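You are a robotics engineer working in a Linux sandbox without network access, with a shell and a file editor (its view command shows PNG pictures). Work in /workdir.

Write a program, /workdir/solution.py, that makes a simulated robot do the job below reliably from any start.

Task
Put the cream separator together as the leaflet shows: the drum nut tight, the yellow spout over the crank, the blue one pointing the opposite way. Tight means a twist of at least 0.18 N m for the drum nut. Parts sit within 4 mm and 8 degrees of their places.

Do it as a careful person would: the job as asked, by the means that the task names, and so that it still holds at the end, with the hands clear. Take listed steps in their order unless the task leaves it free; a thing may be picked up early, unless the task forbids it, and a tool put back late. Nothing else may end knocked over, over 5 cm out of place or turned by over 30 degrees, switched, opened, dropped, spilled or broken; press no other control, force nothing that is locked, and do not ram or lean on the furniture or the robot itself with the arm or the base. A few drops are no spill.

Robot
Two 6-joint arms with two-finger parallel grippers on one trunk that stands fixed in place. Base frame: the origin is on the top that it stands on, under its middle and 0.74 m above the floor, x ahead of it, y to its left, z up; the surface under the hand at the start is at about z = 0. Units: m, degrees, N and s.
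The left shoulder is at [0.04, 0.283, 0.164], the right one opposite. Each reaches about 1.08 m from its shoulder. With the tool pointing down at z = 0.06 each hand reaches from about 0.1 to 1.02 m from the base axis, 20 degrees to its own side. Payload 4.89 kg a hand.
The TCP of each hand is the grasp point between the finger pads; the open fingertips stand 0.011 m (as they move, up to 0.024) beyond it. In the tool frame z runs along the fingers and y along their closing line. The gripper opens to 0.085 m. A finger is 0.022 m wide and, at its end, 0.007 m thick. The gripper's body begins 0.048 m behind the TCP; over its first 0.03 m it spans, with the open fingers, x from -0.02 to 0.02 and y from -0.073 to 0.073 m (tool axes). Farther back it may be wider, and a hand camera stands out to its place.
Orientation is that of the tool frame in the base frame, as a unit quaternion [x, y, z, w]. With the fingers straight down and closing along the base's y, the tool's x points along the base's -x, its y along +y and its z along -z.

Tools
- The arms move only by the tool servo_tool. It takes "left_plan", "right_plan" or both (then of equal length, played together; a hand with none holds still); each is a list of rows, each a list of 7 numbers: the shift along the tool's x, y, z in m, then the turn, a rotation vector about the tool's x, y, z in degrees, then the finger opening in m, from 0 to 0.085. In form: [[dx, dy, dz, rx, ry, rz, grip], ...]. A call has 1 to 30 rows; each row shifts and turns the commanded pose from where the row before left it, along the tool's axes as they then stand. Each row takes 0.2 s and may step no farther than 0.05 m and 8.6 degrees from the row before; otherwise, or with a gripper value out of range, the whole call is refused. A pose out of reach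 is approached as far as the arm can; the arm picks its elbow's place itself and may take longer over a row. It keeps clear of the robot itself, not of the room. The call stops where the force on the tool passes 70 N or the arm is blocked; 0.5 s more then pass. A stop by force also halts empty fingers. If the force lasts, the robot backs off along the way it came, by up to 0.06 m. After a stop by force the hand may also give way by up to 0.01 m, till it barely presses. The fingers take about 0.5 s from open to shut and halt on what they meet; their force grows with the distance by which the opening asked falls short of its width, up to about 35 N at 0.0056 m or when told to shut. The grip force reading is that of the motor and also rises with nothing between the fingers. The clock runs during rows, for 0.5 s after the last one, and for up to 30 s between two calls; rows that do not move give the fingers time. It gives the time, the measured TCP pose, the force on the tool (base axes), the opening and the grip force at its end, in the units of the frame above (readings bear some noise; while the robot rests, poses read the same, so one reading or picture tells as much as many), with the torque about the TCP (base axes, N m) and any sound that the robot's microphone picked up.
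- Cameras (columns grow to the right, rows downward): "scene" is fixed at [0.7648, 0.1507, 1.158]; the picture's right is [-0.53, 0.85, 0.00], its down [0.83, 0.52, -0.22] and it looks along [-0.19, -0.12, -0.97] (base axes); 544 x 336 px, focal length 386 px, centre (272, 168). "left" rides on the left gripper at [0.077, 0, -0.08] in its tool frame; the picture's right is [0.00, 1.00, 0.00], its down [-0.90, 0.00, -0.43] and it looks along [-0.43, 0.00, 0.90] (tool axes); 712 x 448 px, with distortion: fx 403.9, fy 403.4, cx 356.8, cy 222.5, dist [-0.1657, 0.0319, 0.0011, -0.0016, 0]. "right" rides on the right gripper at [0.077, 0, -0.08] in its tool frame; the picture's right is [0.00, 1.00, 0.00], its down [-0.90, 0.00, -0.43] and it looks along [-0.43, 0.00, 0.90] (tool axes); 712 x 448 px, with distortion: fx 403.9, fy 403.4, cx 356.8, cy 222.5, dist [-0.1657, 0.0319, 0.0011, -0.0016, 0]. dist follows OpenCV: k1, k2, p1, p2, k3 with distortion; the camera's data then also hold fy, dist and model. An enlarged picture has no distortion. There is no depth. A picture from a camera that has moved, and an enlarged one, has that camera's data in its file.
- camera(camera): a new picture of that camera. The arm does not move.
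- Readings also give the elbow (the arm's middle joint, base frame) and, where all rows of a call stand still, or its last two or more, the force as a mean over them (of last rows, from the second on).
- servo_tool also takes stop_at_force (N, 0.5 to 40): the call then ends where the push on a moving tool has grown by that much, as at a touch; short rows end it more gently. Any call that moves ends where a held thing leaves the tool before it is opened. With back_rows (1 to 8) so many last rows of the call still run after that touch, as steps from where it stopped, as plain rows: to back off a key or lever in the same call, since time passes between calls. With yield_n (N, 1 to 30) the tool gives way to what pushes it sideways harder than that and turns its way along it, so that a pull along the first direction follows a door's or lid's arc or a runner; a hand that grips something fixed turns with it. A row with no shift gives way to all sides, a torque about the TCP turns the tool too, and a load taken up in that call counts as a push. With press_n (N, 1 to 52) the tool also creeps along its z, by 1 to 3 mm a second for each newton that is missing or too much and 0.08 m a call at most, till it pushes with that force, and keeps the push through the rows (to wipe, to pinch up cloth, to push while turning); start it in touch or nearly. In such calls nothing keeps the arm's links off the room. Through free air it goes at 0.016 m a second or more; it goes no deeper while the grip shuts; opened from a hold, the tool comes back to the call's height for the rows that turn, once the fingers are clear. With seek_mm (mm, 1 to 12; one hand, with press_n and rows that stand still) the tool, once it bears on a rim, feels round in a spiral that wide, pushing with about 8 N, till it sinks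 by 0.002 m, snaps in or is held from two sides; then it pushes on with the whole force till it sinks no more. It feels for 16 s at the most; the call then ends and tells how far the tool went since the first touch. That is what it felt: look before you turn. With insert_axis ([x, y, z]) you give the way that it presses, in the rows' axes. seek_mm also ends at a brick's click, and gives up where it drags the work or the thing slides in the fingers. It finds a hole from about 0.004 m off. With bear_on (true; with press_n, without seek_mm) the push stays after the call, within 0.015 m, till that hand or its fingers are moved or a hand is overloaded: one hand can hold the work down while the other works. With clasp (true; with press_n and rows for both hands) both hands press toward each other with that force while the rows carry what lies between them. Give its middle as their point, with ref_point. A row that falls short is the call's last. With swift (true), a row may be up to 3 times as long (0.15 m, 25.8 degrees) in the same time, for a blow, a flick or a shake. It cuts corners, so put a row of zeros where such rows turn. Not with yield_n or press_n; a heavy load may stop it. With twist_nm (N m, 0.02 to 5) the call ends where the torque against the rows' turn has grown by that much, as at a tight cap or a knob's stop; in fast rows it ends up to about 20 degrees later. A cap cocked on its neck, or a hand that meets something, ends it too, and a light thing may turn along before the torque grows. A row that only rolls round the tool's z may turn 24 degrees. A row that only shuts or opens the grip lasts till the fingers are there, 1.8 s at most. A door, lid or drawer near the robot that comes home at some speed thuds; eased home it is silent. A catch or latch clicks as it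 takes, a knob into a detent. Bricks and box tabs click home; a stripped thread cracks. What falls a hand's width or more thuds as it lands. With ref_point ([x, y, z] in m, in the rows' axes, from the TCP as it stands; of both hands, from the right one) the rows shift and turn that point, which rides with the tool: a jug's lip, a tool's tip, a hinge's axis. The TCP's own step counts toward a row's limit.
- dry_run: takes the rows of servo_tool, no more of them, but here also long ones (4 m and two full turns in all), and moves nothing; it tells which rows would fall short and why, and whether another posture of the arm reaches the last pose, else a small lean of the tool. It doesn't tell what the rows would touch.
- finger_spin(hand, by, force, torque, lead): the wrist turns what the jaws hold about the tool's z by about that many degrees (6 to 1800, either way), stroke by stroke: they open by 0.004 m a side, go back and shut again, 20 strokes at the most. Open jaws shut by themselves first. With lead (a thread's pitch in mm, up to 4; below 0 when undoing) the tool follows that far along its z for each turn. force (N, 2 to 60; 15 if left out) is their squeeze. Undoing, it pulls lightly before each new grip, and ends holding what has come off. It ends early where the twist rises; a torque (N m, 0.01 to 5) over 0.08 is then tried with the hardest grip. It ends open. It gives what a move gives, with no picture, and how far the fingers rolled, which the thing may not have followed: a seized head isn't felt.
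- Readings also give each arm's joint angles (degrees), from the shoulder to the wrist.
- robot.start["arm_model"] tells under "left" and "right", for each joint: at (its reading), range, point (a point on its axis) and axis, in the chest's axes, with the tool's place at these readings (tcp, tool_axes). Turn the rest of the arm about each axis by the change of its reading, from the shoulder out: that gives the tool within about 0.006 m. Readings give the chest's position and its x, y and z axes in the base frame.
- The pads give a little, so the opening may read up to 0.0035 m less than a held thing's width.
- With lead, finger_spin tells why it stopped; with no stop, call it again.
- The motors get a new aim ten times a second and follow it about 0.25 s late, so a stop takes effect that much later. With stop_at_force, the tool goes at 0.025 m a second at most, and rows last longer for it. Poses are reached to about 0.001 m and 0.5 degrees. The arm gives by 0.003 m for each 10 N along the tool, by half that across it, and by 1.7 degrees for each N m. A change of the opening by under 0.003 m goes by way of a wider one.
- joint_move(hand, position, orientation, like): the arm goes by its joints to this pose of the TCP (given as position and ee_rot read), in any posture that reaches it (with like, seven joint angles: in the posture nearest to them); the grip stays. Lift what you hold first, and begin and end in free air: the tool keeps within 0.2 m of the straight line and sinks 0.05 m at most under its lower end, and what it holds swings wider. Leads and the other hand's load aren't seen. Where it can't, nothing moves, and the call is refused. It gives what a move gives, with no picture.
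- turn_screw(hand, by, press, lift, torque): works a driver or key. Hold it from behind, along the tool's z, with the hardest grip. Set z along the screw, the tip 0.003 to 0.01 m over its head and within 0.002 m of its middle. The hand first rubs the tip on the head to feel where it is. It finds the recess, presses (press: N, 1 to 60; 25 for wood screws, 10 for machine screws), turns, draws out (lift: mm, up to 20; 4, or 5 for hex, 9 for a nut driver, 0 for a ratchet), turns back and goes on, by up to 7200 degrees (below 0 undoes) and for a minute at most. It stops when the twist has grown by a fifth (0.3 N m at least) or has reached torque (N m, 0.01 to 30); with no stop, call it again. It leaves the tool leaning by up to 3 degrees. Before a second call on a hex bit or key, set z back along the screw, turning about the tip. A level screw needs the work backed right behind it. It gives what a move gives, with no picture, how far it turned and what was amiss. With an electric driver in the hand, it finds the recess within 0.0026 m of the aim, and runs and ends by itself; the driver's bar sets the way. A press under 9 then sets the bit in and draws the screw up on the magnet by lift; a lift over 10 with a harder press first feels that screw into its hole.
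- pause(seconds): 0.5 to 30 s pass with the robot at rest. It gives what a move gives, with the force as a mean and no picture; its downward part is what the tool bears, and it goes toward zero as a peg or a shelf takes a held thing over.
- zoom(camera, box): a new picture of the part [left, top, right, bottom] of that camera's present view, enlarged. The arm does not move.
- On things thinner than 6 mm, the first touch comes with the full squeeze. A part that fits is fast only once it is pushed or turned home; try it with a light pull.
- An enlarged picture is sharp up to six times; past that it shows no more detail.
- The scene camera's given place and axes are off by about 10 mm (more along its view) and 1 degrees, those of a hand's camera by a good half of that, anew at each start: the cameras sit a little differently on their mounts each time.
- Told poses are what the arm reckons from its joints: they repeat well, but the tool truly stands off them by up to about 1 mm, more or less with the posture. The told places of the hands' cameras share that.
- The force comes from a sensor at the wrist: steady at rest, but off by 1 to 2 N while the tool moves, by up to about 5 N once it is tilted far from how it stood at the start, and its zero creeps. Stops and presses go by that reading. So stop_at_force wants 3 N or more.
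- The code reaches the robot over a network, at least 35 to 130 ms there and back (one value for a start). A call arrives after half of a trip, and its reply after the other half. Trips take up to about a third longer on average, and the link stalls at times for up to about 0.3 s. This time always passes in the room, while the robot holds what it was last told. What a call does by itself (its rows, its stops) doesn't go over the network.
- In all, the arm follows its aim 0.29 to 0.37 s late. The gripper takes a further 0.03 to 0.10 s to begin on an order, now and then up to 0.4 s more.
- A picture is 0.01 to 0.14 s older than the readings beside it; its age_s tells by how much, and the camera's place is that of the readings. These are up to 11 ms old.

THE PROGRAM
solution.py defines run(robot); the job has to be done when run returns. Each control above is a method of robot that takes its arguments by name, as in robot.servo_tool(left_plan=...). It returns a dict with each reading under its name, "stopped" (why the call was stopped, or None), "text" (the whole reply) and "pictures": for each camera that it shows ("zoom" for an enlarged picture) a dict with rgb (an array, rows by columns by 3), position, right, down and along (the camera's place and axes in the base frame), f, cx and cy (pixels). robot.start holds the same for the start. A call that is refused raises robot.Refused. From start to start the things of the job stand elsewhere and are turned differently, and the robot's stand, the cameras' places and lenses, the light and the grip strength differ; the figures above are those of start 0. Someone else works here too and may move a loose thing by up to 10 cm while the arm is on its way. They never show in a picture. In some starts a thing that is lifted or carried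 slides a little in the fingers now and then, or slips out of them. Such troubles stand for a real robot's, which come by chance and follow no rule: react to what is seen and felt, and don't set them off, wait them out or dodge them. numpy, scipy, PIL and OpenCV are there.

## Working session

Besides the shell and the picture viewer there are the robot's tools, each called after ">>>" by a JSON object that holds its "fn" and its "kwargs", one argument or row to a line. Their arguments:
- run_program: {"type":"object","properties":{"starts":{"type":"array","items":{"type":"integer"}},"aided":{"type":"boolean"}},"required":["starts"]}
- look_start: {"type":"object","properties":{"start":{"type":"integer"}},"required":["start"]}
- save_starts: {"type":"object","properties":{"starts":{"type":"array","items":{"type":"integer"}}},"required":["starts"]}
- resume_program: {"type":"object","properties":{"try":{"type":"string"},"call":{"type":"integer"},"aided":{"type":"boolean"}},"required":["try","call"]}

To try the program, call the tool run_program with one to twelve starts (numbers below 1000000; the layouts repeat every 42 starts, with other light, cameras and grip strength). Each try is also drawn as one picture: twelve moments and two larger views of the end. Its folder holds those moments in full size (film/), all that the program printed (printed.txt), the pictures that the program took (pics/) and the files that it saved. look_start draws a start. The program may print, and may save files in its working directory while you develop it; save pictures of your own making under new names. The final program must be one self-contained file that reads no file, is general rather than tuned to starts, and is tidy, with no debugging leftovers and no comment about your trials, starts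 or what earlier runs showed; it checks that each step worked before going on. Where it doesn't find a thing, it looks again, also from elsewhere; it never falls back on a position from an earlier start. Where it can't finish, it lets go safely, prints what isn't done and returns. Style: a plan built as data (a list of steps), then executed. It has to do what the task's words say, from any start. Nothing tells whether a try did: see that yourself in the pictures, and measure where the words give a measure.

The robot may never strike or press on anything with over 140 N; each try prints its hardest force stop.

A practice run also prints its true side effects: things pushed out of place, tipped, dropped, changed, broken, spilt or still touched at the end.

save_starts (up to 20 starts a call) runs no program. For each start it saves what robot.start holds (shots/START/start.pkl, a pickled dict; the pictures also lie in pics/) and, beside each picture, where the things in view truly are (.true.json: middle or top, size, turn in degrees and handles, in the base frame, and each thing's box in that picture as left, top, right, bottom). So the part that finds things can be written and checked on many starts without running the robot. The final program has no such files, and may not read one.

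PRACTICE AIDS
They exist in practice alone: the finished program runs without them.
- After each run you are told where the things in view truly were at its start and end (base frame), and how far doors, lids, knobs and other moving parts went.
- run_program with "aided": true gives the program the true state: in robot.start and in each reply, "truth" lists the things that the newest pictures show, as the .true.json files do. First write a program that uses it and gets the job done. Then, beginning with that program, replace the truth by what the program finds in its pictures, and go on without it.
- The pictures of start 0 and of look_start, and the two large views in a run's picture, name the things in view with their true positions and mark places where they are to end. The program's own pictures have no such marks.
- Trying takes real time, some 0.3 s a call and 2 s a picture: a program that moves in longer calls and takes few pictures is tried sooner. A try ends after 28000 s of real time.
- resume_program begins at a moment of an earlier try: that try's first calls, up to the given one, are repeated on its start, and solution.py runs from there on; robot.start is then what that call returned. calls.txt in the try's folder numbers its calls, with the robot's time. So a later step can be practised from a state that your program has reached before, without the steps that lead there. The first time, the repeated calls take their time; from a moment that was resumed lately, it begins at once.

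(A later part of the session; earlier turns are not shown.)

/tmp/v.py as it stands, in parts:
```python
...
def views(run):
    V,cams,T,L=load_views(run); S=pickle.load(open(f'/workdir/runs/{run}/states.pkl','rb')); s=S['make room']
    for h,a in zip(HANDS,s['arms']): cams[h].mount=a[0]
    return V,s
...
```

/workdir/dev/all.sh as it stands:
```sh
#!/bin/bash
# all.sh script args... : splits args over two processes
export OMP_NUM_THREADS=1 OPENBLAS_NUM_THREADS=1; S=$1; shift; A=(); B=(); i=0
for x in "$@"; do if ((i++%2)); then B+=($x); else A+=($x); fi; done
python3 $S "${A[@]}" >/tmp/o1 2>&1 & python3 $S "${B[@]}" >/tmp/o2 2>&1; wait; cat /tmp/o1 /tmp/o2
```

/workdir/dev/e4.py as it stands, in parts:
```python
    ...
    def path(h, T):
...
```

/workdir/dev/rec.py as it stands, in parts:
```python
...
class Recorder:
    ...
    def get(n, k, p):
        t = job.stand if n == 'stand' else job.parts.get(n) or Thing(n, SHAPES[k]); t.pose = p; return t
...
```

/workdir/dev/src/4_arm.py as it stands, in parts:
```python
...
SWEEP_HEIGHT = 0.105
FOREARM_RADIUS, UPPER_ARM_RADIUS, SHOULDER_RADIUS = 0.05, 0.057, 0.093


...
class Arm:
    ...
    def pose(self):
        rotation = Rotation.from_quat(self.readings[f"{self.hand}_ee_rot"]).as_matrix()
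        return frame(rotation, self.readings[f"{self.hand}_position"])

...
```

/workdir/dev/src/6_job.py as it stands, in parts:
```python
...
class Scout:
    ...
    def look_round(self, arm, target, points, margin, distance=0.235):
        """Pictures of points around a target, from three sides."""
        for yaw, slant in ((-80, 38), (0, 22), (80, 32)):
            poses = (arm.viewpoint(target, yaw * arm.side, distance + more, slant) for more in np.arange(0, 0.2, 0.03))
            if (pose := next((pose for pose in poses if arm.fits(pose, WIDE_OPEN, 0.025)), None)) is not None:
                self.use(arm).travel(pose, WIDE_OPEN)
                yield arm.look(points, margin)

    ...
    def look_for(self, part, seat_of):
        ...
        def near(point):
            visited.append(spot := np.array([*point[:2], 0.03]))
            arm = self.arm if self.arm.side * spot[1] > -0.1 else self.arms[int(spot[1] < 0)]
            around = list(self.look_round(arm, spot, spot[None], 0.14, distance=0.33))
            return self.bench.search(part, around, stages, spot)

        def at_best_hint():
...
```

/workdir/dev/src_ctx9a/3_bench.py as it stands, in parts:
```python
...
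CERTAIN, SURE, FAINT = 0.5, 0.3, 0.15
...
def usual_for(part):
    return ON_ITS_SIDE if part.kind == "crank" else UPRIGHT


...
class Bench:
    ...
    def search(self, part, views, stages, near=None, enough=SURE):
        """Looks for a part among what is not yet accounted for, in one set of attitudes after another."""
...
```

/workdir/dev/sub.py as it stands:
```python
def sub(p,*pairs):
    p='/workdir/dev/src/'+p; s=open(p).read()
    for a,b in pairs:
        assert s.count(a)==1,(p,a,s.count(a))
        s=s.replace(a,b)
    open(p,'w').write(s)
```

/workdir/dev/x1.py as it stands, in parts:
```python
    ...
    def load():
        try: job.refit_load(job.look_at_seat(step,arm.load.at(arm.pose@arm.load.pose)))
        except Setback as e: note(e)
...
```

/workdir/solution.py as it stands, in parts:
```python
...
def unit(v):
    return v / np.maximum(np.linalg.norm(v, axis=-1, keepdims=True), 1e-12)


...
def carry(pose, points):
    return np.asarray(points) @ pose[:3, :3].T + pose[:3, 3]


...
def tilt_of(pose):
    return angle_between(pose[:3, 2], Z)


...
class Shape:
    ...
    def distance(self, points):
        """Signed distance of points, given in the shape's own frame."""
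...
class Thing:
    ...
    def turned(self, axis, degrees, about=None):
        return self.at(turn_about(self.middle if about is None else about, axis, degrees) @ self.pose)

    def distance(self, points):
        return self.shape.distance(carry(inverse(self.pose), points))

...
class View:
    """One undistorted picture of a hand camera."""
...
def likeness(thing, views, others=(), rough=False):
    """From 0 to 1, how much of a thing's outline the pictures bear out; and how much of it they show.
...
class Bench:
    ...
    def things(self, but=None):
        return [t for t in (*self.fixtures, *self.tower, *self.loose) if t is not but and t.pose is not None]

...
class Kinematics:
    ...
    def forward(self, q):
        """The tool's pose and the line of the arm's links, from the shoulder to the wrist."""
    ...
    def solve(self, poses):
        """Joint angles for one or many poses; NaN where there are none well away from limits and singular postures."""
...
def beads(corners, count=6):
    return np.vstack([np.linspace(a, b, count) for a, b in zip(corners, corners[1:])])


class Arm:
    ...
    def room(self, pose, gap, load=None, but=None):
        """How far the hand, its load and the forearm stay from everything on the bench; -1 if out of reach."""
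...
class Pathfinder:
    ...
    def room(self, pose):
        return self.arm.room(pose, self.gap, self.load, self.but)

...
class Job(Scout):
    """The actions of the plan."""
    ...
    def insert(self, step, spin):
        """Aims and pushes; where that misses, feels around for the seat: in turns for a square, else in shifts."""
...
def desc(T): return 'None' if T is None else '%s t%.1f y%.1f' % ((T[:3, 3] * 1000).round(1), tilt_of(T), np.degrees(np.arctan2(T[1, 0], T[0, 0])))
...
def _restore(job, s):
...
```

```bash
cd /workdir; grep -n "search nut" runs/029_start26/notes.txt | head -2; sed -n '/STEP fit nut/,/STEP fit blue/p' runs/029_start26/notes.txt | cut -c1-150
```

```text
19: 29  56s search nut 0.36 nut [ 695.8 -313.2    8.4] t30.0 y6.6
86:137 312s search nut 0.28 nut [ 699.  -313.2    0.7] t0.5 y-0.0
126 288s ==== STEP fit nut
126 288s move nut True right 0.34 d [ 0.  0. -1.] to [487.6 -52.5 195.1] t0.0 y29.0
129 297s glance nut 0.27 d[-0.6 -0.4 -3. ] r[-1.2  1.4  0.5]
129 297s SETBACK the nut is not where it was
137 312s search nut 0.28 nut [ 699.  -313.2    0.7] t0.5 y-0.0
151 361s search nut 0.41 nut [ 691.  -312.4   14. ] t91.6 y89.6
157 403s search nut 0.3 nut [ 704.9 -312.5   12.5] t87.6 y-89.7
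157 403s move nut False right 3.86 d [-1.  0. -0.] to [ 524.3 -354.3   20.8] t32.0 y0.0
159 437s glance nut 0.55 d[-0.9 -0.5  1.7] r[-0.1 -2.3 -1.8]
161 442s SETBACK the fingers were held up on their way to the nut
169 457s search nut 0.29 nut [ 698.7 -313.    14.8] t173.0 y67.3
183 506s search nut 0.4 nut [ 705.  -312.8   13.5] t88.5 y-90.5
189 548s search nut 0.31 nut [ 690.9 -312.5   13.3] t92.7 y89.0
189 548s move nut False right 2.98 d [ 0.87  0.   -0.5 ] to [ 519.2 -234.4   20.8] t32.0 y0.0
191 582s glance nut 0.27 d[0.1 1.8 9.7] r[ 0.   2.5 -0.7]
191 582s SETBACK the nut is not where it was
199 597s search nut 0.28 nut [ 690.7 -312.1   14.2] t91.6 y89.0
213 646s search nut 0.43 nut [ 694.2 -313.4    6.3] t44.6 y6.9
219 688s search nut 0.3 nut [ 691.  -312.5   13.3] t91.9 y89.9
219 688s move nut False right 3.65 d [ 0.87  0.   -0.5 ] to [ 519.2 -234.4   20.8] t32.0 y0.0
221 722s glance nut 0.33 d[-0.6  0.4  0.6] r[-0.1  0.5 -1.6]
224 728s glance nut 0.35 d[ 0.5 -0.1  0.7] r[-0.1 -1.9 -0.3]
226 731s gripped nut 27.3
229 738s load nut [0.25 0.17] d[ 4.  -0.3 -4.7] r[-0. -3.  0.]
234 746s glance nut 0.15 d[ 1.8  0.5 -3.1] r[ 0.3 -1.  -0.2]
234 746s SETBACK the nut is not where it was
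242 762s search nut 0.59 nut [ 524.6 -234.2   14.1] t0.1 y0.0
242 762s move nut True right 0.06 d [ 0.  0. -1.] to [487.6 -52.5 195.1] t0.0 y29.0
244 767s glance nut 0.57 d[ 0.  -0.   0.2] r[-0. -0. -0.]
246 770s SETBACK the fingers were held up on their way to the nut
254 785s search nut 0.5 nut [ 524.6 -234.5   14.3] t0.4 y-95.9
254 785s move nut True right 0.76 d [ 0.  0. -1.] to [487.6 -52.5 195.1] t0.0 y29.0
256 819s glance nut 0.56 d[0.1 0.2 0.1] r[ 0.4 -0.1 -0. ]
258 822s SETBACK the fingers were held up on their way to the nut
266 837s search nut 0.5 nut [ 524.7 -234.1   14.1] t0.4 y-0.0
266 837s move nut True right 1.46 d [ 0.  0. -1.] to [487.6 -52.5 195.1] t0.0 y29.0
268 843s glance nut 0.57 d[-0.4 -0.3  0.6] r[-0.3 -0.  -0. ]
270 846s SETBACK the fingers were held up on their way to the nut
278 860s search nut 0.52 nut [ 524.6 -234.2   14.3] t0.3 y0.0
278 860s move nut True right 2.16 d [ 0.  0. -1.] to [487.6 -52.5 195.1] t0.0 y29.0
280 866s glance nut 0.59 d[-0.4  0.1  0.7] r[-0.3 -0.1 -0. ]
282 869s SETBACK the fingers were held up on their way to the nut
290 883s search nut 0.5 nut [ 524.6 -234.3   28.4] t179.4 y-48.8
290 883s SETBACK no hand can get hold of the nut
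298 930s search nut 0.5 nut [ 524.9 -234.1   14.2] t0.8 y-152.1
298 930s move nut True right 2.86 d [ 0.  0. -1.] to [487.6 -52.5 195.1] t0.0 y29.0
300 964s glance nut 0.56 d[-0.5 -0.4  1.4] r[-0.7  0.7  0. ]
302 967s SETBACK the fingers were held up on their way to the nut
310 982s search nut 0.5 nut [ 524.7 -234.3   14.4] t0.4 y151.7
310 982s move nut True right 3.56 d [ 0.  0. -1.] to [487.6 -52.5 195.1] t0.0 y29.0
312 1016s glance nut 0.59 d[-0.4  0.1  0.9] r[-0.1  0.3  0. ]
314 1019s SETBACK the fingers were held up on their way to the nut
322 1034s search nut 0.46 nut [ 524.4 -234.6   14.3] t0.3 y151.5
322 1034s move nut False right 3.77 d [ 0.34  0.   -0.94] to [531.5 215.6  14. ] t0.0 y50.0
324 1068s glance nut 0.55 d[-0.5 -0.3  0.3] r[-0.5  0.  -0. ]
327 1074s glance nut 0.4 d[-0.5  0.   0.5] r[ 0.   0.1 -0. ]
329 1077s gripped nut 27.3
332 1085s load nut [0.47 0.41] d[-0.5  0.6  0.7] r[-0.1 -0.5 -0. ]
334 1091s TEXT the right forearm leant on something, up to 34 N
334 1091s TEXT hardest press of base, trunk or arm so far: 33 N
335 1092s TEXT the right forearm leant on something, up to 33 N
335 1092s TEXT hardest press of base, trunk or arm so far: 33 N
336 1094s TEXT the right forearm leant on something, up to 26 N
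336 1094s TEXT hardest press of base, trunk or arm so far: 33 N
337 1094s glance nut 0.55 d[-0.1 -0.4  0.2] r[-0.4  0.5 -0. ]
337 1094s move nut True left 0.33 d [ 0.  0. -1.] to [487.6 -52.5 195.1] t0.0 y-31.0
338 1101s TEXT hardest press of base, trunk or arm so far: 33 N
339 1105s TEXT hardest press of base, trunk or arm so far: 33 N
340 1105s glance nut 0.55 d[-1.3  1.7 -0.1] r[0.4 0.6 0. ]
341 1107s TEXT hardest press of base, trunk or arm so far: 33 N
342 1111s TEXT hardest press of base, trunk or arm so far: 33 N
343 1111s glance nut 0.53 d[ 0.1 -0.1 -0.1] r[ 0.1 -0.5 -0. ]
344 1112s TEXT hardest press of base, trunk or arm so far: 33 N
345 1113s TEXT hardest press of base, trunk or arm so far: 33 N
345 1113s gripped nut 27.3
346 1116s TEXT hardest press of base, trunk or arm so far: 33 N
347 1120s TEXT hardest press of base, trunk or arm so far: 33 N
348 1120s load nut [0.41 0.35] d[-0.6 -0.1  0.3] r[ 0.2 -0.5 -0. ]
348 1120s tower drum base [0.42 0.27] all 0.63 of 1.23 d[-0.2  0.3 -0.2] r[-0.1  0.1 -0. ]
349 1122s TEXT hardest press of base, trunk or arm so far: 33 N
350 1124s TEXT hardest press of base, trunk or arm so far: 33 N
350 1124s push nut False out 10.0 [-0.7, -0.3, 3.8]
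351 1191s TEXT hardest press of base, trunk or arm so far: 33 N
351 1191s spin 1060.0 [488.3 -53.2 213.9]
352 1254s TEXT hardest press of base, trunk or arm so far: 33 N
352 1254s spin 900.0 [487.7 -52.3 211. ]
353 1291s call finger_spin the twist at the wrist rose to the torque asked for [0.3, -0.3, -0.2]
353 1291s TEXT hardest press of base, trunk or arm so far: 33 N
353 1291s spin 253.0 [488.  -52.4 209.9]
354 1293s TEXT hardest press of base, trunk or arm so far: 33 N
355 1295s TEXT hardest press of base, trunk or arm so far: 33 N
356 1295s tower drum base [0.75 0.19] all 0.53 of 0.80 d[-0.4  0.1  0.2] r[-0. -0. -0.]
356 1295s seated nut 0.55 d[0.3 0.5 0.1] r[ 0.7 -0.3  0. ]
356 1295s ==== STEP fit blue spout
```

```bash
cd /workdir; sed -n 75,250p dev/src/3_bench.py
```

```text
    def lying(self, part, rotation, spot, level):
        """The part turned like this, with its middle over a spot and its lowest point on a level."""
        turned = part.at(rotation)
        return part.at(shift([*(spot - turned.middle)[:2], level - turned.skin[:, 2].min()]) @ rotation)

    def rests(self, part, spot, attitudes):
        """The ways the part could lie near a spot: flat on the board or the table, or leaning on the board's edge."""
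        inset = self.inset(spot)
        levels = [BOARD_TOP] * int(inset > -TILE / 2) + [0.0] * int(inset < TILE / 2)
        if part.kind == "disc" and attitudes is UPRIGHT:
            levels.append(BOARD_TOP + PEG_LIFT)
        for attitude, level in product(attitudes, levels):
            for yaw in [0] if abs(attitude[2, 2]) > 0.99 else range(0, 360, 12 if attitudes is FALLEN[part.kind] else 20):
                yield self.lying(part, turn(Z, yaw) @ attitude, spot, level)
        if attitudes is not UPRIGHT or part.kind in ("drum base", "disc"):
            return
        local = carry(inverse(self.board.pose), spot) * [1, 1, 0]
        foot = 2 * part.shape.profile[part.shape.profile[:, 1] < 2.5 * MM, 0].max()
        for axis, share in product((0, 1), (0.58, 0.7, 0.85)):
            out = np.sign(local[axis] + 1e-9) * np.eye(3)[axis]
            beyond = local @ out - BOARD_HALF[axis]
            if abs(beyond) < 0.7 * TILE and inset > -0.7 * TILE:
                lean = turn(np.cross(Z, out), np.degrees(np.arcsin(BOARD_TOP / (share * foot))))
                yield part.at(self.board.pose @ shift(local - beyond * out + BOARD_TOP * Z) @ lean
                              @ shift((share - 0.5) * foot * out))

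    def free_places(self, part, attitudes):
        """(penalty, pose) pairs in which a part could be put down on empty stretches of the board: to either side,
        and beyond the stand, where one hand can leave it for the other."""
        places, spots, core = [], carry(self.board.pose, lattice(0.4, 0.03)), min(part.shape.radius, 0.06)
        around = lattice(core, 0.015)
        around = around[np.linalg.norm(around, axis=1) < core + 0.005] + (BOARD_TOP + 0.022) * Z
        spots = [spot for spot in spots[self.inset(spots) > core + 0.01] if self.clearance(spot + around, part) > 0.021]
        beyond = [self.tower[0].middle + [0.4, aside, 0] for aside in (0.1, -0.1)]
        for handy in [*product([0.53], (0.22, -0.22, 0.34, -0.34), [0]), *beyond]:
            for spot in sorted(spots, key=lambda spot: np.linalg.norm(spot - handy)):
                laid = [self.lying(part, turn(Z, yaw) @ attitude, spot, BOARD_TOP)
                        for yaw, attitude in product(range(0, 360, 30), attitudes)]
                if laid := [guess for guess in laid if self.clearance(guess.skin + 0.012 * Z, part) > 0.011]:
                    places += [(0.0, guess.pose) for guess in laid]
                    break
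        return places

    def gap_under(self, part):
        return min(self.board.distance(part.skin).min(), part.skin[:, 2].min())

    def could_rest(self, part):
        """Whether a part in this pose would neither hang in the air nor stick in the board."""
        overhangs = part.skin[:, 2].min() > BOARD_TOP / 2 and self.inset(part.middle) < -5 * MM
        return -3.5 * MM < self.gap_under(part) < 3.5 * MM + PEG_LIFT * (part.kind == "disc") and not overhangs

    def refine(self, part, views, others):
        """Fits a resting part to the pictures from a rough guess."""
        flat = tilt_of(part.pose) < 3
        rolls = range(0, {"spout": 360, "drum base": 90}.get(part.kind, 5), 5)
        guess = best_of([part.at(part.pose @ turn(Z, roll)) for roll in rolls], views, 0, 2 * MM, others)
        for axis in () if flat else (Z, X, Y):
            guess = best_of([guess.turned(axis, angle) for angle in range(-12, 13, 4)], views, 4 * MM, 1 * MM, others)
        part.pose = scan(guess, views, 3 * MM, 0.75 * MM, others, axes=(X, Y) if flat else (X, Y, Z))[1].pose
        self.polish(part, views, others)

    @staticmethod
    def polish(part, views, others):
        tilt, rise = (1, 2 if part.kind == "disc" else 1) if tilt_of(part.pose) < 3 else (6, 3)
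        fit([part], views, part.pose @ shift(part.shape.middle), (tilt, tilt, 0.05 if is_round(part) else 6),
            (3, 3, rise), others, reaches=(2.5, 2, 1.2, 0.7, 0.4))

    def spots(self, near=None):
        """Middles of the squares that cover the table, or the part of it near a place."""
        for local in lattice(0.56, TILE) + [TILE / 2, 0, 0.022]:
            spot = carry(self.board.pose, local)
            if -0.25 < local[0] < 0.21 and (near is None or np.abs(spot - near)[:2].max() < 2 * TILE):
                yield spot

    def finds(self, part, views, attitudes, spots):
        """The likeliest places of a part that rests in one of these attitudes, each with its certainty."""
        others, usual, lead = self.things(), attitudes is usual_for(part), FAINT
        step = 2 * MM if usual else max(2 * MM, part.shape.radius / 18)
        guesses = [scan(guess, views, TILE / 2, step, others) for spot in spots for guess in self.rests(part, spot, attitudes)]
        for promise, guess in sorted(guesses, key=lambda pair: -pair[0]):
            if promise < max(FAINT, 0.65 * lead):
                break
            seen = [view for view in views if view.shows(guess.middle, guess.shape.radius / 2)]
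            if seen and tint_fits(guess, seen) and not any(other.overlaps(guess) for other in others):
                self.refine(guess, seen, others)
                score = certainty(guess, seen, others, 0.6 if usual else 1.2) * self.could_rest(guess)
                lead = max(lead, promise * (score > SURE))
                yield score, guess

    def search(self, part, views, stages, near=None, enough=SURE):
        """Looks for a part among what is not yet accounted for, in one set of attitudes after another."""
        views, found = [view.without(self.things()) for view in views], []
        for attitudes in stages:
            found += islice(self.finds(part, views, attitudes, self.spots(near)), 8)
            if any(score > CERTAIN for score, _ in found):
                break
        return self.accept(part, found, enough)

    @staticmethod
    def accept(part, found, enough=SURE):
        """Takes the best find for a part's place if it is good enough, and tells so; else the finds are hints."""
        score, best = max(found, key=lambda pair: pair[0], default=(0.0, None))
        note("search", part.name, round(score, 2), best)  #DEV
        if score > enough:
            part.pose = best.pose
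        else:
            part.hints += [(promise, guess.middle) for promise, guess in found if promise > FAINT]
        return score > enough

    def line_up_tower(self, views):
        """Refits the separator as a whole to pictures from several sides."""
        fit(self.tower, views, self.tower[0].pose, (*LEVEL, 1), (2, 2, 0.4), reaches=(2.5, 1.5, 0.8, 0.4))

    def search_tower(self, part, seat, views):
        """Looks for a part in its seat or caught anywhere near it."""
        others, found, guesses = self.things(), [], []
        seated = scan(part.at(seat), views, 3 * MM, 1 * MM, others, axes=(X, Y, Z))[1]
        blanked = [view.without(others) for view in views]
        leans = [(0, 0), *product((12, 25, 42, 65, 90, 135), range(0, 360, 45)), (180, 0)]
        for (lean, toward), yaw in product(leans, [0] if is_round(part) else range(-24, 25, 12)):
            if lean < 30 or part.shape.radius < 0.06:
                guess = part.at(shift(0.035 * seat[:3, 2]) @ seat @ turn(Z, yaw)).turned(heading(toward), lean)
                guesses.append(scan(guess, blanked, 0.045, 3 * MM, others, axes=(X, Y, Z)))
        for _, guess in [(1.0, seated), *sorted(guesses, key=lambda pair: -pair[0])[:8]]:
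            fit([guess], views, guess.pose @ shift(guess.shape.middle), (6, 6, 0.05 if is_round(part) else 6), (3, 3, 3),
                others, reaches=(3, 2.5, 2, 1.2, 0.7, 0.4))
            taken = any(other.shape is part.shape and np.linalg.norm(other.middle - guess.middle) < 3 * MM for other in others)
            if not taken and -4 * MM < min(other.distance(guess.skin).min() for other in self.tower) < 4 * MM:
                found.append((certainty(guess, views if guess is seated else blanked, others, 1.2), guess))
        return self.accept(part, found)

    def find_board(self, views):
        """Finds the board, first roughly by where the wood turns redder but no darker, then by its edges."""
        cell, side = 5 * MM, 321
        cells = lattice(cell * (side // 2), cell) + [0.55, 0, BOARD_TOP]
        colours = np.full(cells.shape, np.nan)
        for view in views:
            colours[view.shows(cells)] = np.log(view.colours(cells))
        index = lambda offsets: np.round(offsets[:, :2] / cell).astype(int) @ [1, side]
        places, trials = index(lattice(0.2, cell)) + len(cells) // 2, []
        for yaw in range(-8, 9, 2):
            rim, along = (carry(turn(Z, yaw), BOARD.edges[:, i:i + 3]) for i in (0, 3))
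            inner, outer = (colours[places[:, None] + index(rim + way * np.cross(Z, along))] for way in (0.008, -0.008))
            red, green, _ = (inner - outer).T
            scores = ((np.abs(red) < 0.2) * ((np.abs(red - green - 0.18) < 0.11) * 1 - (red < green))).sum(0)
            trials.append((scores.max(), shift(cells[places[scores.argmax()]] * [1, 1, 0]) @ turn(Z, yaw)))
        rough = self.board.at(max(trials, key=lambda trial: trial[0])[1])
        guesses = [rough.turned(Z, yaw) for yaw in (-1, 0, 1)]
        self.board = best_of(guesses, views, 0.009, 3 * MM, self.tower)
        fit([self.board], views, self.board.pose, (*LEVEL, 1), (4, 4, 0.2), self.tower, reaches=(5, 3.5, 2, 1))

    def find_leaflet(self, views):
        """Looks for the leaflet before the robot; notes where it is and tells whether it was found."""
        found = []
        for ahead, aside in product((0.26, 0.38), np.arange(-0.24, 0.25, 0.12)):
            guesses = [self.leaflet.at(shift([ahead, aside, 0]) @ turn(Z, yaw)) for yaw in range(-30, 31, 2)]
            guess = best_of(guesses, views, 0.064, 4 * MM)
            fit([guess], views, guess.pose, (*LEVEL, 2), (4, 4, 0.2), reaches=(5, 3.5, 2))
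            found.append((likeness(guess, views, rough=True)[0], guess.pose))
        score, pose = max(found, key=lambda pair: pair[0])
        note("leaflet", desc(pose), np.array(sorted(f[0] for f in found)))  #DEV
        if score > 0.35:
            self.leaflet.pose = pose
        return score > 0.35

    def place_for_leaflet(self, aside):
        """Square to the robot, this far aside of its middle and as far ahead as there is room to slide it."""
        others = np.vstack([thing.skin for thing in (self.board, *self.things(but=self.leaflet))])
        room = lambda pose: self.leaflet.at(pose).distance(others).min()
        for ahead in np.arange(0.40, 0.26, -0.01):
            place = shift([ahead, aside, 0])
            way = [between(self.leaflet.pose, place, share) for share in np.linspace(0, 1, 8)]
            if room(place) > 0.035 and all(room(pose) > min(0.015, room(way[0]) - 2 * MM) for pose in way):
                return place
        return shift([self.leaflet.pose[0, 3], aside, 0])
```

```bash
cd /workdir; cat > /tmp/q.py <<'P'
import pickle,cv2,numpy as np
L=pickle.load(open('runs/029_start26/log.pkl','rb'))
for i in (161,243,245,246,257,258,326,330,331,333,334,335,336):
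    n,kw,r=L[i]
    if 'right_position' not in r: print(i,n); continue
    print(i,n,np.array(kw.get('right_plan',[[0]*7])).sum(0)[:3].round(4),r['right_joint angles'],r['right_position'],r['right_ee_rot'],r['right_contact_force'],r['right_finger_gap'],r['stopped'],[l for l in r['text'].split('\n') if 'reach' in l])
im=[cv2.imdecode(L[i][2]['pictures']['zoom']['png'],1)[...,::-1] for i in (129,159,224,244,332,337)]
im=[cv2.resize(a,None,fx=.75,fy=.75) for a in im]
cv2.imwrite('/tmp/a.png',np.vstack([np.hstack(im[:3]),np.hstack(im[3:])]))
P
python3 /tmp/q.py; ls runs/029_start26/film
```

```text
161 servo_tool [ 0.0004 -0.0002  0.0449] [-7.5, 31.2, 0.0, 97.9, 127.7, 78.1, -5.6] [0.6975, -0.3182, 0.0408] [0.018, 0.994, 0.105, -0.001] [0.2, -0.1, 1.0] 0.0435 stopped in row 10 (right hand): the force on the tool changed by as much as was asked; the commanded pose now lies on the row's line, as far along as the tool got []
243 servo_tool [-0.0657 -0.0517  0.133 ] [6.2, 9.9, 0.0, 118.1, 128.3, 89.9, -3.9] [0.5258, -0.234, 0.0999] [-0.088, 0.996, 0.001, 0.003] [0.1, 0.5, 1.0] 0.0435 None []
245 servo_tool [ 0.0012 -0.0001  0.0149] [5.9, 10.7, 0.0, 118.8, 129.5, 89.1, -4.5] [0.525, -0.2331, 0.0906] [-0.091, 0.996, 0.008, 0.0] [-4.7, 2.8, 14.6] 0.0452 None []
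246 servo_tool [ 0.0006 -0.0015  0.0506] [6.1, 10.6, 0.0, 118.8, 129.6, 89.5, -4.2] [0.5249, -0.2333, 0.0911] [-0.09, 0.996, 0.005, 0.001] [1.0, -0.3, 2.7] 0.0441 stopped in row 2 (right hand): the force on the tool changed by as much as was asked; the commanded pose now lies on the row's line, as far along as the tool got []
257 servo_tool [0.0005 0.0001 0.0152] [6.2, 10.8, 0.0, 118.8, 129.8, 89.5, 1.8] [0.5251, -0.2327, 0.0902] [-0.038, 0.999, 0.005, 0.001] [-4.1, 3.5, 14.6] 0.0461 None []
258 servo_tool [ 0.0006 -0.0018  0.0499] [6.3, 10.9, 0.0, 118.9, 130.0, 89.8, 2.3] [0.5252, -0.233, 0.0894] [-0.035, 0.999, 0.002, 0.002] [0.5, -0.2, 1.9] 0.0452 stopped in row 2 (right hand): the force on the tool changed by as much as was asked; the commanded pose now lies on the row's line, as far along as the tool got []
326 servo_tool [-0.0002  0.0002  0.0452] [7.4, 14.6, 0.0, 136.1, 171.0, 92.2, 5.3] [0.5164, -0.2355, 0.041] [-0.015, 0.984, 0.0, 0.177] [1.5, 1.2, 1.6] 0.0435 None []
330 servo_tool [-0.0136 -0.0005 -0.0376] [7.8, 8.2, 0.0, 133.8, 161.7, 92.9, 5.9] [0.5163, -0.2342, 0.082] [-0.013, 0.985, -0.004, 0.173] [1.6, 1.4, 0.0] 0.0273 None []
331 servo_tool [-0.1921  0.4137  0.0663] [42.9, 39.5, 0.0, 84.2, 143.4, 87.8, -6.3] [0.5273, 0.211, 0.0804] [-0.413, 0.894, 0.072, 0.156] [0.8, 0.9, 0.8] 0.0273 None []
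333 servo_tool [ 0.0006 -0.0002 -0.0011] [43.2, 39.4, 0.0, 84.0, 142.7, 88.4, -6.8] [0.5266, 0.2103, 0.082] [-0.418, 0.893, 0.066, 0.155] [0.7, 0.9, 0.3] 0.0273 None []
334 servo_tool [0.0153 0.0005 0.0434] [43.2, 42.6, 0.0, 85.4, 147.8, 88.4, -6.8] [0.5272, 0.2115, 0.0422] [-0.418, 0.892, 0.067, 0.16] [0.7, 0.4, 0.3] 0.0273 None []
335 servo_tool [0. 0. 0.] [43.2, 42.7, 0.0, 85.3, 147.5, 88.4, -6.8] [0.5265, 0.2113, 0.0409] [-0.419, 0.892, 0.066, 0.157] [0.5, 0.8, 0.9] 0.0435 None []
336 servo_tool [ 0.    0.   -0.06] [43.0, 36.3, 0.0, 87.6, 143.0, 88.4, -7.0] [0.5134, 0.1947, 0.0925] [-0.419, 0.893, 0.065, 0.154] [0.9, 1.1, 0.6] 0.0435 None []
00_0s.png
01_43s.png
02_100s.png
03_144s.png
04_203s.png
05_293s.png
06_437s.png
07_722s.png
08_1016s.png
09_1391s.png
10_1543s.png
11_1745s.png
```

View /tmp/a.png

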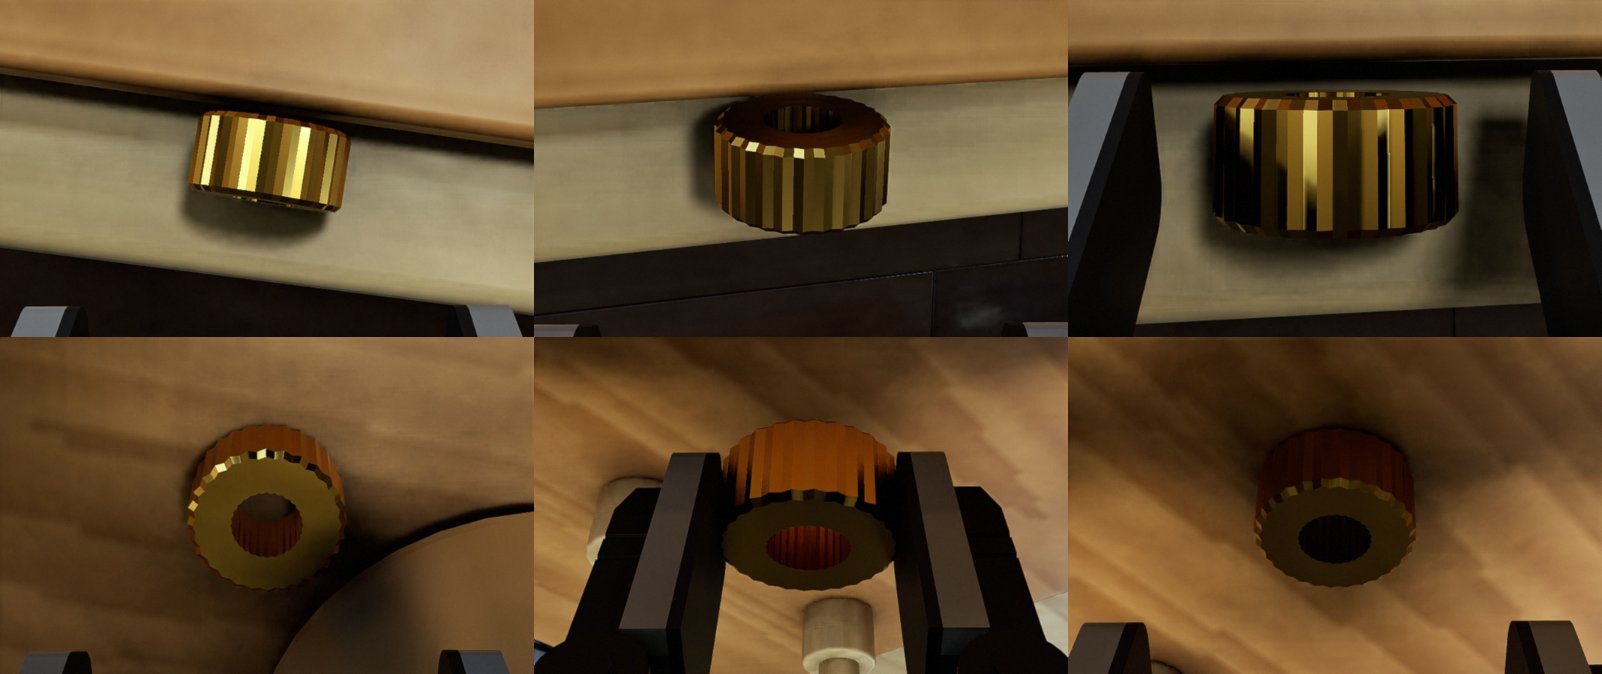

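```bash
cd /workdir; grep -n "chamber" runs/029_start26/notes.txt | head -12 | cut -c1-140; grep -c leant runs/02[1-9]*/notes.txt | grep -v ":0"; cat > /tmp/q.py <<'P'
import pickle,numpy as np,sys
sys.path.insert(0,'/workdir'); import solution as S
from solution import *
from solution import _restore
L=pickle.load(open('runs/029_start26/log.pkl','rb')); st=pickle.load(open('runs/029_start26/states.pkl','rb'))
class R: start=L[0][2]
job=Job(R); _restore(job,st[332]); a=job.arms[1]
for i in (331,333,334,335,336):
    a.readings.update(L[i][2]); q=a.kinematics.solve(a.pose); links=a.kinematics.forward(q)[1]
    pts=beads([*links[2:],carry(a.pose,-.125*Z)],30)
    o=sorted((t.distance(pts).min(),t.name,t.distance(pts).argmin()) for t in job.bench.things())[:2]
    print(i,[(round(d*1000),n,k) for d,n,k in o],pts[o[0][2]],'upper-leaflet',job.bench.leaflet.distance(beads(links[:2],24)).min().round(3), 'coarse', round(a.room(a.pose,.03)*1000,1))
print(links)
for i in range(226,236):
    n,kw,r=L[i]
    if 'right_position' in r: print(i,r['right_position'],r['right_ee_rot'],r['right_contact_force'],r['stopped'])
P
python3 /tmp/q.py
```

```text
10: 29  56s search chamber 0.63 chamber [ 627.2 -172.8   13.1] t0.3 y0.0
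257:425 1473s ==== STEP fit chamber
258:425 1473s move chamber True right 0.07 d [ 0.  0. -1.] to [486.7 -53.5 178.1] t0.0 y29.0
260:427 1478s glance chamber 0.03 d[-4.3 -1.1  0.5] r[ 0.2 -0.4 -0. ]
261:427 1478s SETBACK the chamber is not where it was
267:435 1493s search chamber 0.7 chamber [ 585.1 -185.3   14.3] t0.1 y-0.0
268:435 1493s move chamber True right 0.06 d [ 0.  0. -1.] to [486.7 -53.5 178.1] t0.0 y29.0
270:437 1499s glance chamber 0.79 d[-0.1 -0.2  0. ] r[-0.1  0.  -0. ]
273:440 1504s glance chamber 0.76 d[-0.   0.  -0.1] r[-0.  0. -0.]
276:442 1508s gripped chamber 45.5
279:445 1514s load chamber [0.69] d[ 0.1  0.5 -0. ] r[ 0.1  0.1 -0. ]
283:447 1520s push chamber True out -0.0 [-0.9, 0.4, 1.0]
runs/029_start26/notes.txt:3
331 [(98, 'drum base', np.int64(29)), (105, 'hood', np.int64(29))] [ 0.49 -0.01  0.27] upper-leaflet 0.12 coarse 40.0
333 [(102, 'drum base', np.int64(29)), (109, 'hood', np.int64(29))] [ 0.49 -0.01  0.28] upper-leaflet 0.12 coarse 40.0
334 [(61, 'drum base', np.int64(29)), (67, 'hood', np.int64(29))] [ 0.49 -0.01  0.24] upper-leaflet 0.11 coarse 2.2
335 [(61, 'drum base', np.int64(29)), (68, 'hood', np.int64(29))] [ 0.49 -0.01  0.24] upper-leaflet 0.11 coarse 0.9
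336 [(103, 'drum base', np.int64(29)), (111, 'hood', np.int64(29))] [ 0.48 -0.02  0.29] upper-leaflet 0.13 coarse 40.0
[[-0.03 -0.32  0.16]
 [ 0.15 -0.15  0.51]
 [ 0.24 -0.24  0.51]
 [ 0.48 -0.02  0.29]
 [ 0.39  0.07  0.29]
 [ 0.46  0.14  0.32]]
226 [0.7073, -0.3133, 0.0314] [0.005, 0.963, 0.038, -0.266] [-2.0, -1.0, -1.6] None
227 [0.7066, -0.3139, 0.0719] [0.005, 0.963, 0.038, -0.266] [-2.0, -0.5, -2.5] None
228 [0.5147, -0.233, 0.0819] [-0.002, 0.971, -0.003, 0.239] [2.4, 1.4, 1.0] None
230 [0.521, -0.2339, 0.0801] [-0.002, 0.977, -0.003, 0.215] [2.1, 1.3, 0.9] None
231 [0.5208, -0.2339, 0.0451] [-0.002, 0.977, -0.003, 0.215] [1.9, 1.5, 1.9] stopped in row 10 (right hand): the force on the tool changed by as much as was asked; the commanded pose now lies on the row's line, as far along as the tool got
232 [0.5208, -0.2339, 0.0451] [-0.002, 0.977, -0.003, 0.215] [1.7, 1.5, 1.7] None
233 [0.4957, -0.2344, 0.0997] [-0.002, 0.977, -0.003, 0.215] [1.5, 0.9, 1.0] None
235 [0.4957, -0.2343, 0.0997] [-0.002, 0.977, -0.003, 0.215] [1.8, 1.4, 0.7] None
```

```bash
cd /workdir; python3 -c "
import cv2,numpy as np
im=[cv2.imread('runs/029_start26/film/'+f) for f in ('05_293s.png','06_437s.png','07_722s.png','08_1016s.png')]
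print(im[0].shape)
cv2.imwrite('/tmp/a.png',np.vstack([np.hstack(im[:2]),np.hstack(im[2:])]))"
```

```text
(400, 640, 3)
```

View /tmp/a.png

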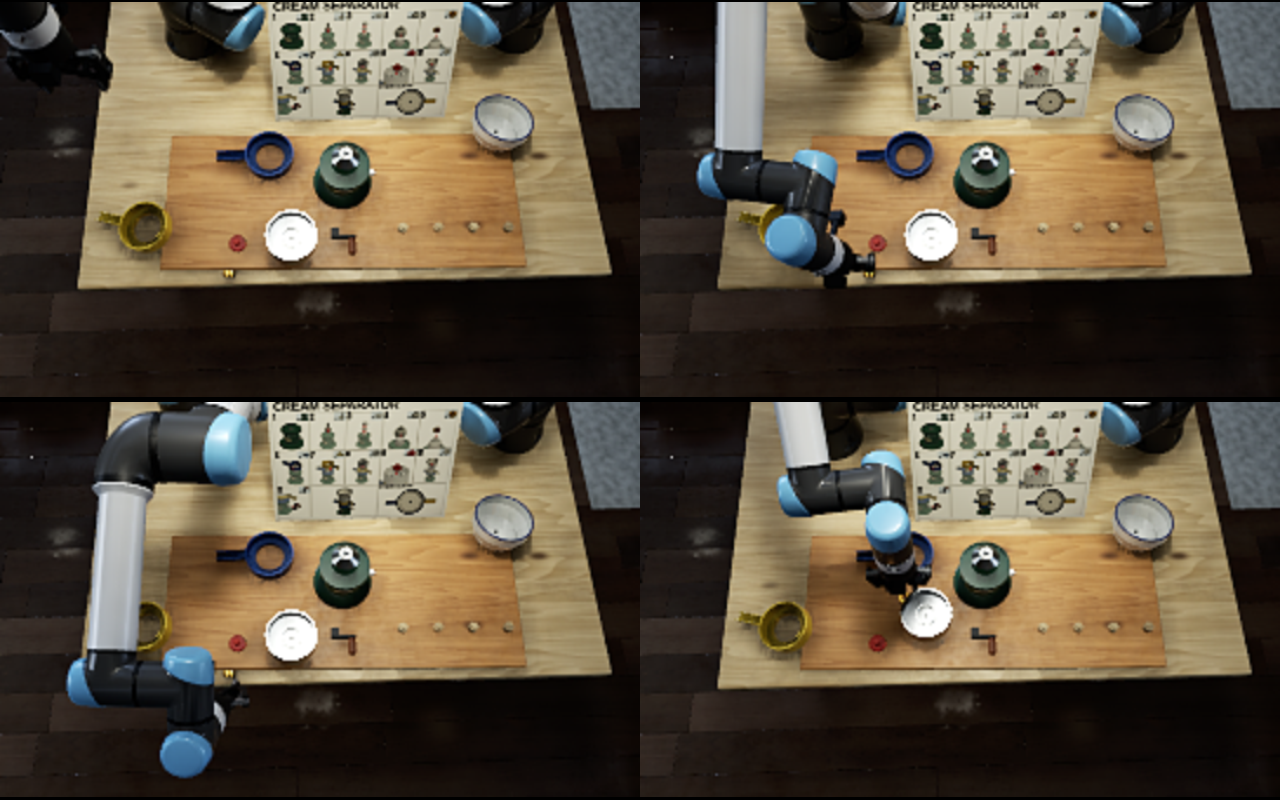

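```bash
cd /workdir; grep -n "def turned" -A8 dev/src/2_vision.py; grep -n "def likeness" -A22 dev/src/2_vision.py; grep -n "def certainty" -A8 dev/src/2_vision.py; grep -n "beads" dev/src/*.py
```

```text
30:    def turned(self, axis, degrees, about=None):
31-        return self.at(turn_about(self.middle if about is None else about, axis, degrees) @ self.pose)
32-
33-    def distance(self, points):
34-        return self.shape.distance(carry(inverse(self.pose), points))
35-
36-    def overlaps(self, other):
37-        if np.linalg.norm(self.middle - other.middle) > self.shape.radius + other.shape.radius:
38-            return False
229:def likeness(thing, views, others=(), rough=False):
230-    """From 0 to 1, how much of a thing's outline the pictures bear out; and how much of it they show.
231-    A rough match is for big things with long straight edges."""
232-    total, shown, play = 0.0, 0.0, (3.0 if rough else 0.2) * MM
233-    for view in views:
234-        points, pixels, normals, weights = view.sight(thing, others)
235-        if len(points) > 5:
236-            tolerance = 0.8 + play * view.scale(points)
237-            offsets, clarity = view.nearest_edges(pixels, normals, round(2 * tolerance.max()))
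238-            close = weights * np.sqrt(clarity) * np.exp(-(offsets / tolerance) ** 4)
239-            agree, _ = view.agreement(points, normals, close, np.zeros((1, 3)), play * (2 if rough else 1), wary=not rough)
240-            total, shown = total + agree[0], shown + weights.sum()
241-    return total / (shown + 0.05), shown
242-
243-
244-def certainty(thing, views, others, enough=0.6):
245-    """A thing's likeness, less if not enough of it shows; a whole outline in one picture counts 1."""
246-    score, shown = likeness(thing, views, others)
247-    return score * min(1.0, shown / enough)
248-
249-
250-def calibrate(camera, stand, views):
251-    """Finds the camera's mount from its pictures of the stand; gives how well they then agree."""
244:def certainty(thing, views, others, enough=0.6):
245-    """A thing's likeness, less if not enough of it shows; a whole outline in one picture counts 1."""
246-    score, shown = likeness(thing, views, others)
247-    return score * min(1.0, shown / enough)
248-
249-
250-def calibrate(camera, stand, views):
251-    """Finds the camera's mount from its pictures of the stand; gives how well they then agree."""
252-    trials = []
dev/src/4_arm.py:91:def beads(corners, count=6):
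dev/src/4_arm.py:124:        hand, forearm = carry(pose, self.outline(gap, load)), beads([*links[2:], carry(pose, -0.125 * Z)])
dev/src/4_arm.py:132:            leaflet.distance(beads(self.kinematics.forward(joints)[1][:2], 24)).min() < UPPER_ARM_RADIUS + margin
```

```bash
cd /workdir; cat > /tmp/e.py <<'P'
exec(open('dev/sub.py').read())
sub('4_arm.py',
('''FOREARM_RADIUS, UPPER_ARM_RADIUS, SHOULDER_RADIUS = 0.05, 0.057, 0.093
''','''FOREARM_RADIUS, UPPER_ARM_RADIUS, SHOULDER_RADIUS = 0.058, 0.057, 0.093
'''),
('''def beads(corners, count=6):
    return np.vstack([np.linspace(a, b, count) for a, b in zip(corners, corners[1:])])
''','''def beads(corners, count, overhang=0.0):
    """Points along the links between corners, each link beginning an overhang before its corner."""
    return np.vstack([np.linspace(a - overhang * unit(b - a), b, count) for a, b in zip(corners, corners[1:])])
'''),
('''beads([*links[2:], carry(pose, -0.125 * Z)])''','''beads([*links[2:], carry(pose, -0.135 * Z)], 12, 0.025)'''))
sub('3_bench.py',
('''        if score > enough:
            part.pose = best.pose
''','''        if score > enough:
            either_way_up = part.kind == "nut" and tilt_of(best.pose) > 90
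            part.pose = best.turned(best.pose[:3, 0], 180 * either_way_up).pose
'''),
('''    def line_up_tower(self, views):
''','''    def recheck(self, views):
        """Searches anew for the loose parts that should show in the pictures but don't."""
        for part in self.loose:
            if (known := part.pose) is not None:
                score, shown = likeness(part, views, self.things(but=part))
                if score < FAINT and shown > 0.6:
                    part.pose = None
                    if not self.search(part, views, [usual_for(part)], known[:3, 3], CERTAIN):
                        part.pose = known

    def line_up_tower(self, views):
'''))
sub('6_job.py',
('''            around = list(self.look_round(arm, spot, spot[None], 0.14, distance=0.33))
''','''            around = list(self.look_round(arm, spot, spot[None], 0.14, distance=0.33))
            self.bench.recheck(around)
'''))
P
python3 /tmp/e.py; dev/build.sh dev; cat > /tmp/q2.py <<'P'
import pickle,numpy as np,sys,glob,time
sys.path.insert(0,'/workdir'); import solution as S
from solution import *
from solution import _restore
S.note=lambda *a: print('   ',*[(x.name+' '+S.desc(x.pose)) if isinstance(x,Thing) else x for x in a])
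for run,calls in [('029_start26',None),('027_start23',None),('027_start22',None),('027_start20',None),('026_start50',None)]:
    L=pickle.load(open(f'runs/{run}/log.pkl','rb')); st=pickle.load(open(f'runs/{run}/states.pkl','rb'))
    class R: start=L[0][2]
    ends=[int(l.split()[0]) for l in open(f'runs/{run}/notes.txt') if ' search ' in l and int(l.split()[0])>35]
    for e in sorted(set(ends)):
        z=[i for i in range(e-4,e+1) if L[i][0]=='zoom']
        if len(z)!=3: continue
        job=Job(R); _restore(job,st[e]); a=job.arm; views=[]
        for i in z:
            j=max(k for k in range(i) if 'left_position' in L[k][2]); a.readings.update(L[j][2])
            p=dict(L[i][2]['pictures']['zoom']); p['rgb']=cv2.imdecode(p['png'],1)
            views.append(View(p,a.camera,a.pose[:3,3],a.gap,None))
        t=time.time()
        print(run,e,[(p.name,*np.round(likeness(p,views,job.bench.things(but=p)),2).tolist()) for p in job.bench.loose if p.pose is not None and likeness(p,views,job.bench.things(but=p))[1]>.6])
        job.bench.recheck(views)
P
python3 /tmp/q2.py 2>&1 | cut -c1-220; python3 /tmp/q.py | head -5
```

```text
029_start26 137 [('yellow spout', 0.59, 0.88), ('chamber', 0.48, 2.06), ('float', 0.7, 3.0)]
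029_start26 157 [('chamber', 0.5, 3.0), ('float', 0.64, 3.0), ('crank', 0.55, 1.42)]
029_start26 169 [('yellow spout', 0.64, 0.92), ('chamber', 0.49, 2.09), ('float', 0.7, 3.0)]
029_start26 189 [('blue spout', 0.26, 0.62), ('chamber', 0.49, 3.0), ('float', 0.66, 3.0), ('crank', 0.53, 1.41)]
029_start26 199 [('yellow spout', 0.65, 0.9), ('chamber', 0.45, 2.09), ('float', 0.68, 3.0)]
029_start26 219 [('blue spout', 0.28, 0.64), ('chamber', 0.48, 3.0), ('float', 0.64, 3.0), ('crank', 0.54, 1.41)]
029_start26 242 [('blue spout', 0.65, 2.72), ('chamber', 0.53, 2.8), ('float', 0.67, 3.0), ('crank', 0.51, 1.59)]
029_start26 254 [('blue spout', 0.6, 2.68), ('chamber', -0.0, 2.83), ('float', 0.67, 3.0), ('crank', 0.44, 1.63)]
    search chamber 0.72 chamber [ 573.  -177.    14.3] t0.1 y0.0
029_start26 266 [('blue spout', 0.65, 2.67), ('chamber', 0.0, 2.84), ('float', 0.64, 3.0), ('crank', 0.44, 1.61)]
    search chamber 0.71 chamber [ 574.7 -180.8   14.2] t0.1 y0.0
029_start26 278 [('blue spout', 0.63, 2.68), ('chamber', 0.0, 2.82), ('float', 0.67, 3.0), ('crank', 0.42, 1.62)]
    search chamber 0.72 chamber [ 574.5 -181.    14.3] t0.1 y-0.0
029_start26 290 [('blue spout', 0.6, 2.69), ('chamber', -0.0, 2.81), ('float', 0.66, 3.0), ('crank', 0.39, 1.61)]
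    search chamber 0.68 chamber [ 574.4 -180.8   14.3] t0.2 y0.0
029_start26 298 [('blue spout', 0.62, 2.67), ('chamber', 0.0, 2.84), ('float', 0.64, 3.0), ('crank', 0.43, 1.65)]
    search chamber 0.71 chamber [ 574.4 -180.8   14.2] t0.2 y-0.0
029_start26 310 [('blue spout', 0.58, 2.68), ('chamber', 0.0, 2.82), ('float', 0.68, 3.0), ('crank', 0.41, 1.58)]
    search chamber 0.7 chamber [ 575.2 -183.7   14.4] t0.2 y0.0
029_start26 322 [('blue spout', 0.6, 2.68), ('chamber', -0.0, 2.83), ('float', 0.65, 3.0), ('crank', 0.45, 1.58)]
    search chamber 0.71 chamber [ 575.6 -187.9   14.3] t0.2 y0.0
029_start26 435 [('float', 0.59, 3.0)]
029_start26 522 []
027_start23 49 [('disc 1', 0.57, 2.01), ('disc 2', 0.59, 3.0), ('disc 4', 0.42, 1.0), ('bowl', 0.32, 1.05)]
027_start23 122 [('nut', 0.42, 1.18), ('blue spout', 0.32, 0.8), ('chamber', 0.35, 0.9), ('crank', 0.37, 2.6)]
027_start23 128 [('disc 4', 0.51, 1.33), ('hood', 0.38, 1.46), ('nut', 0.44, 2.19), ('blue spout', 0.6, 0.81), ('chamber', 0.36, 0.82), ('crank', 0.39, 1.36)]
027_start23 225 [('bowl', 0.3, 1.25)]
027_start23 313 []
027_start22 123 [('bowl', 0.39, 1.56)]
027_start22 295 []
027_start20 186 [('bowl', 0.65, 1.86)]
027_start20 319 []
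027_start20 325 []
027_start20 359 []
027_start20 377 []
027_start20 410 []
026_start50 102 [('disc 4', 0.57, 0.6), ('crank', 0.46, 2.91)]
026_start50 136 [('hood', 0.61, 1.88), ('bowl', 0.33, 0.82)]
026_start50 240 []
026_start50 258 []
026_start50 291 []
026_start50 335 []
331 [(98, 'drum base', np.int64(29)), (105, 'hood', np.int64(29))] [ 0.49 -0.01  0.27] upper-leaflet 0.12 coarse 32.2
333 [(102, 'drum base', np.int64(29)), (109, 'hood', np.int64(29))] [ 0.49 -0.01  0.28] upper-leaflet 0.12 coarse 35.6
334 [(61, 'drum base', np.int64(29)), (67, 'hood', np.int64(29))] [ 0.49 -0.01  0.24] upper-leaflet 0.11 coarse -6.3
335 [(61, 'drum base', np.int64(29)), (68, 'hood', np.int64(29))] [ 0.49 -0.01  0.24] upper-leaflet 0.11 coarse -6.0
336 [(103, 'drum base', np.int64(29)), (111, 'hood', np.int64(29))] [ 0.48 -0.02  0.29] upper-leaflet 0.13 coarse 35.9
```

```bash
cd /workdir; timeout 575 dev/all.sh dev/p1b.py 0 1 2 3 4 5 6 8 9 10 11 12 13 14 15 16 17 18 19 2>&1 | cut -c1-260
```

```text
(no output)
```

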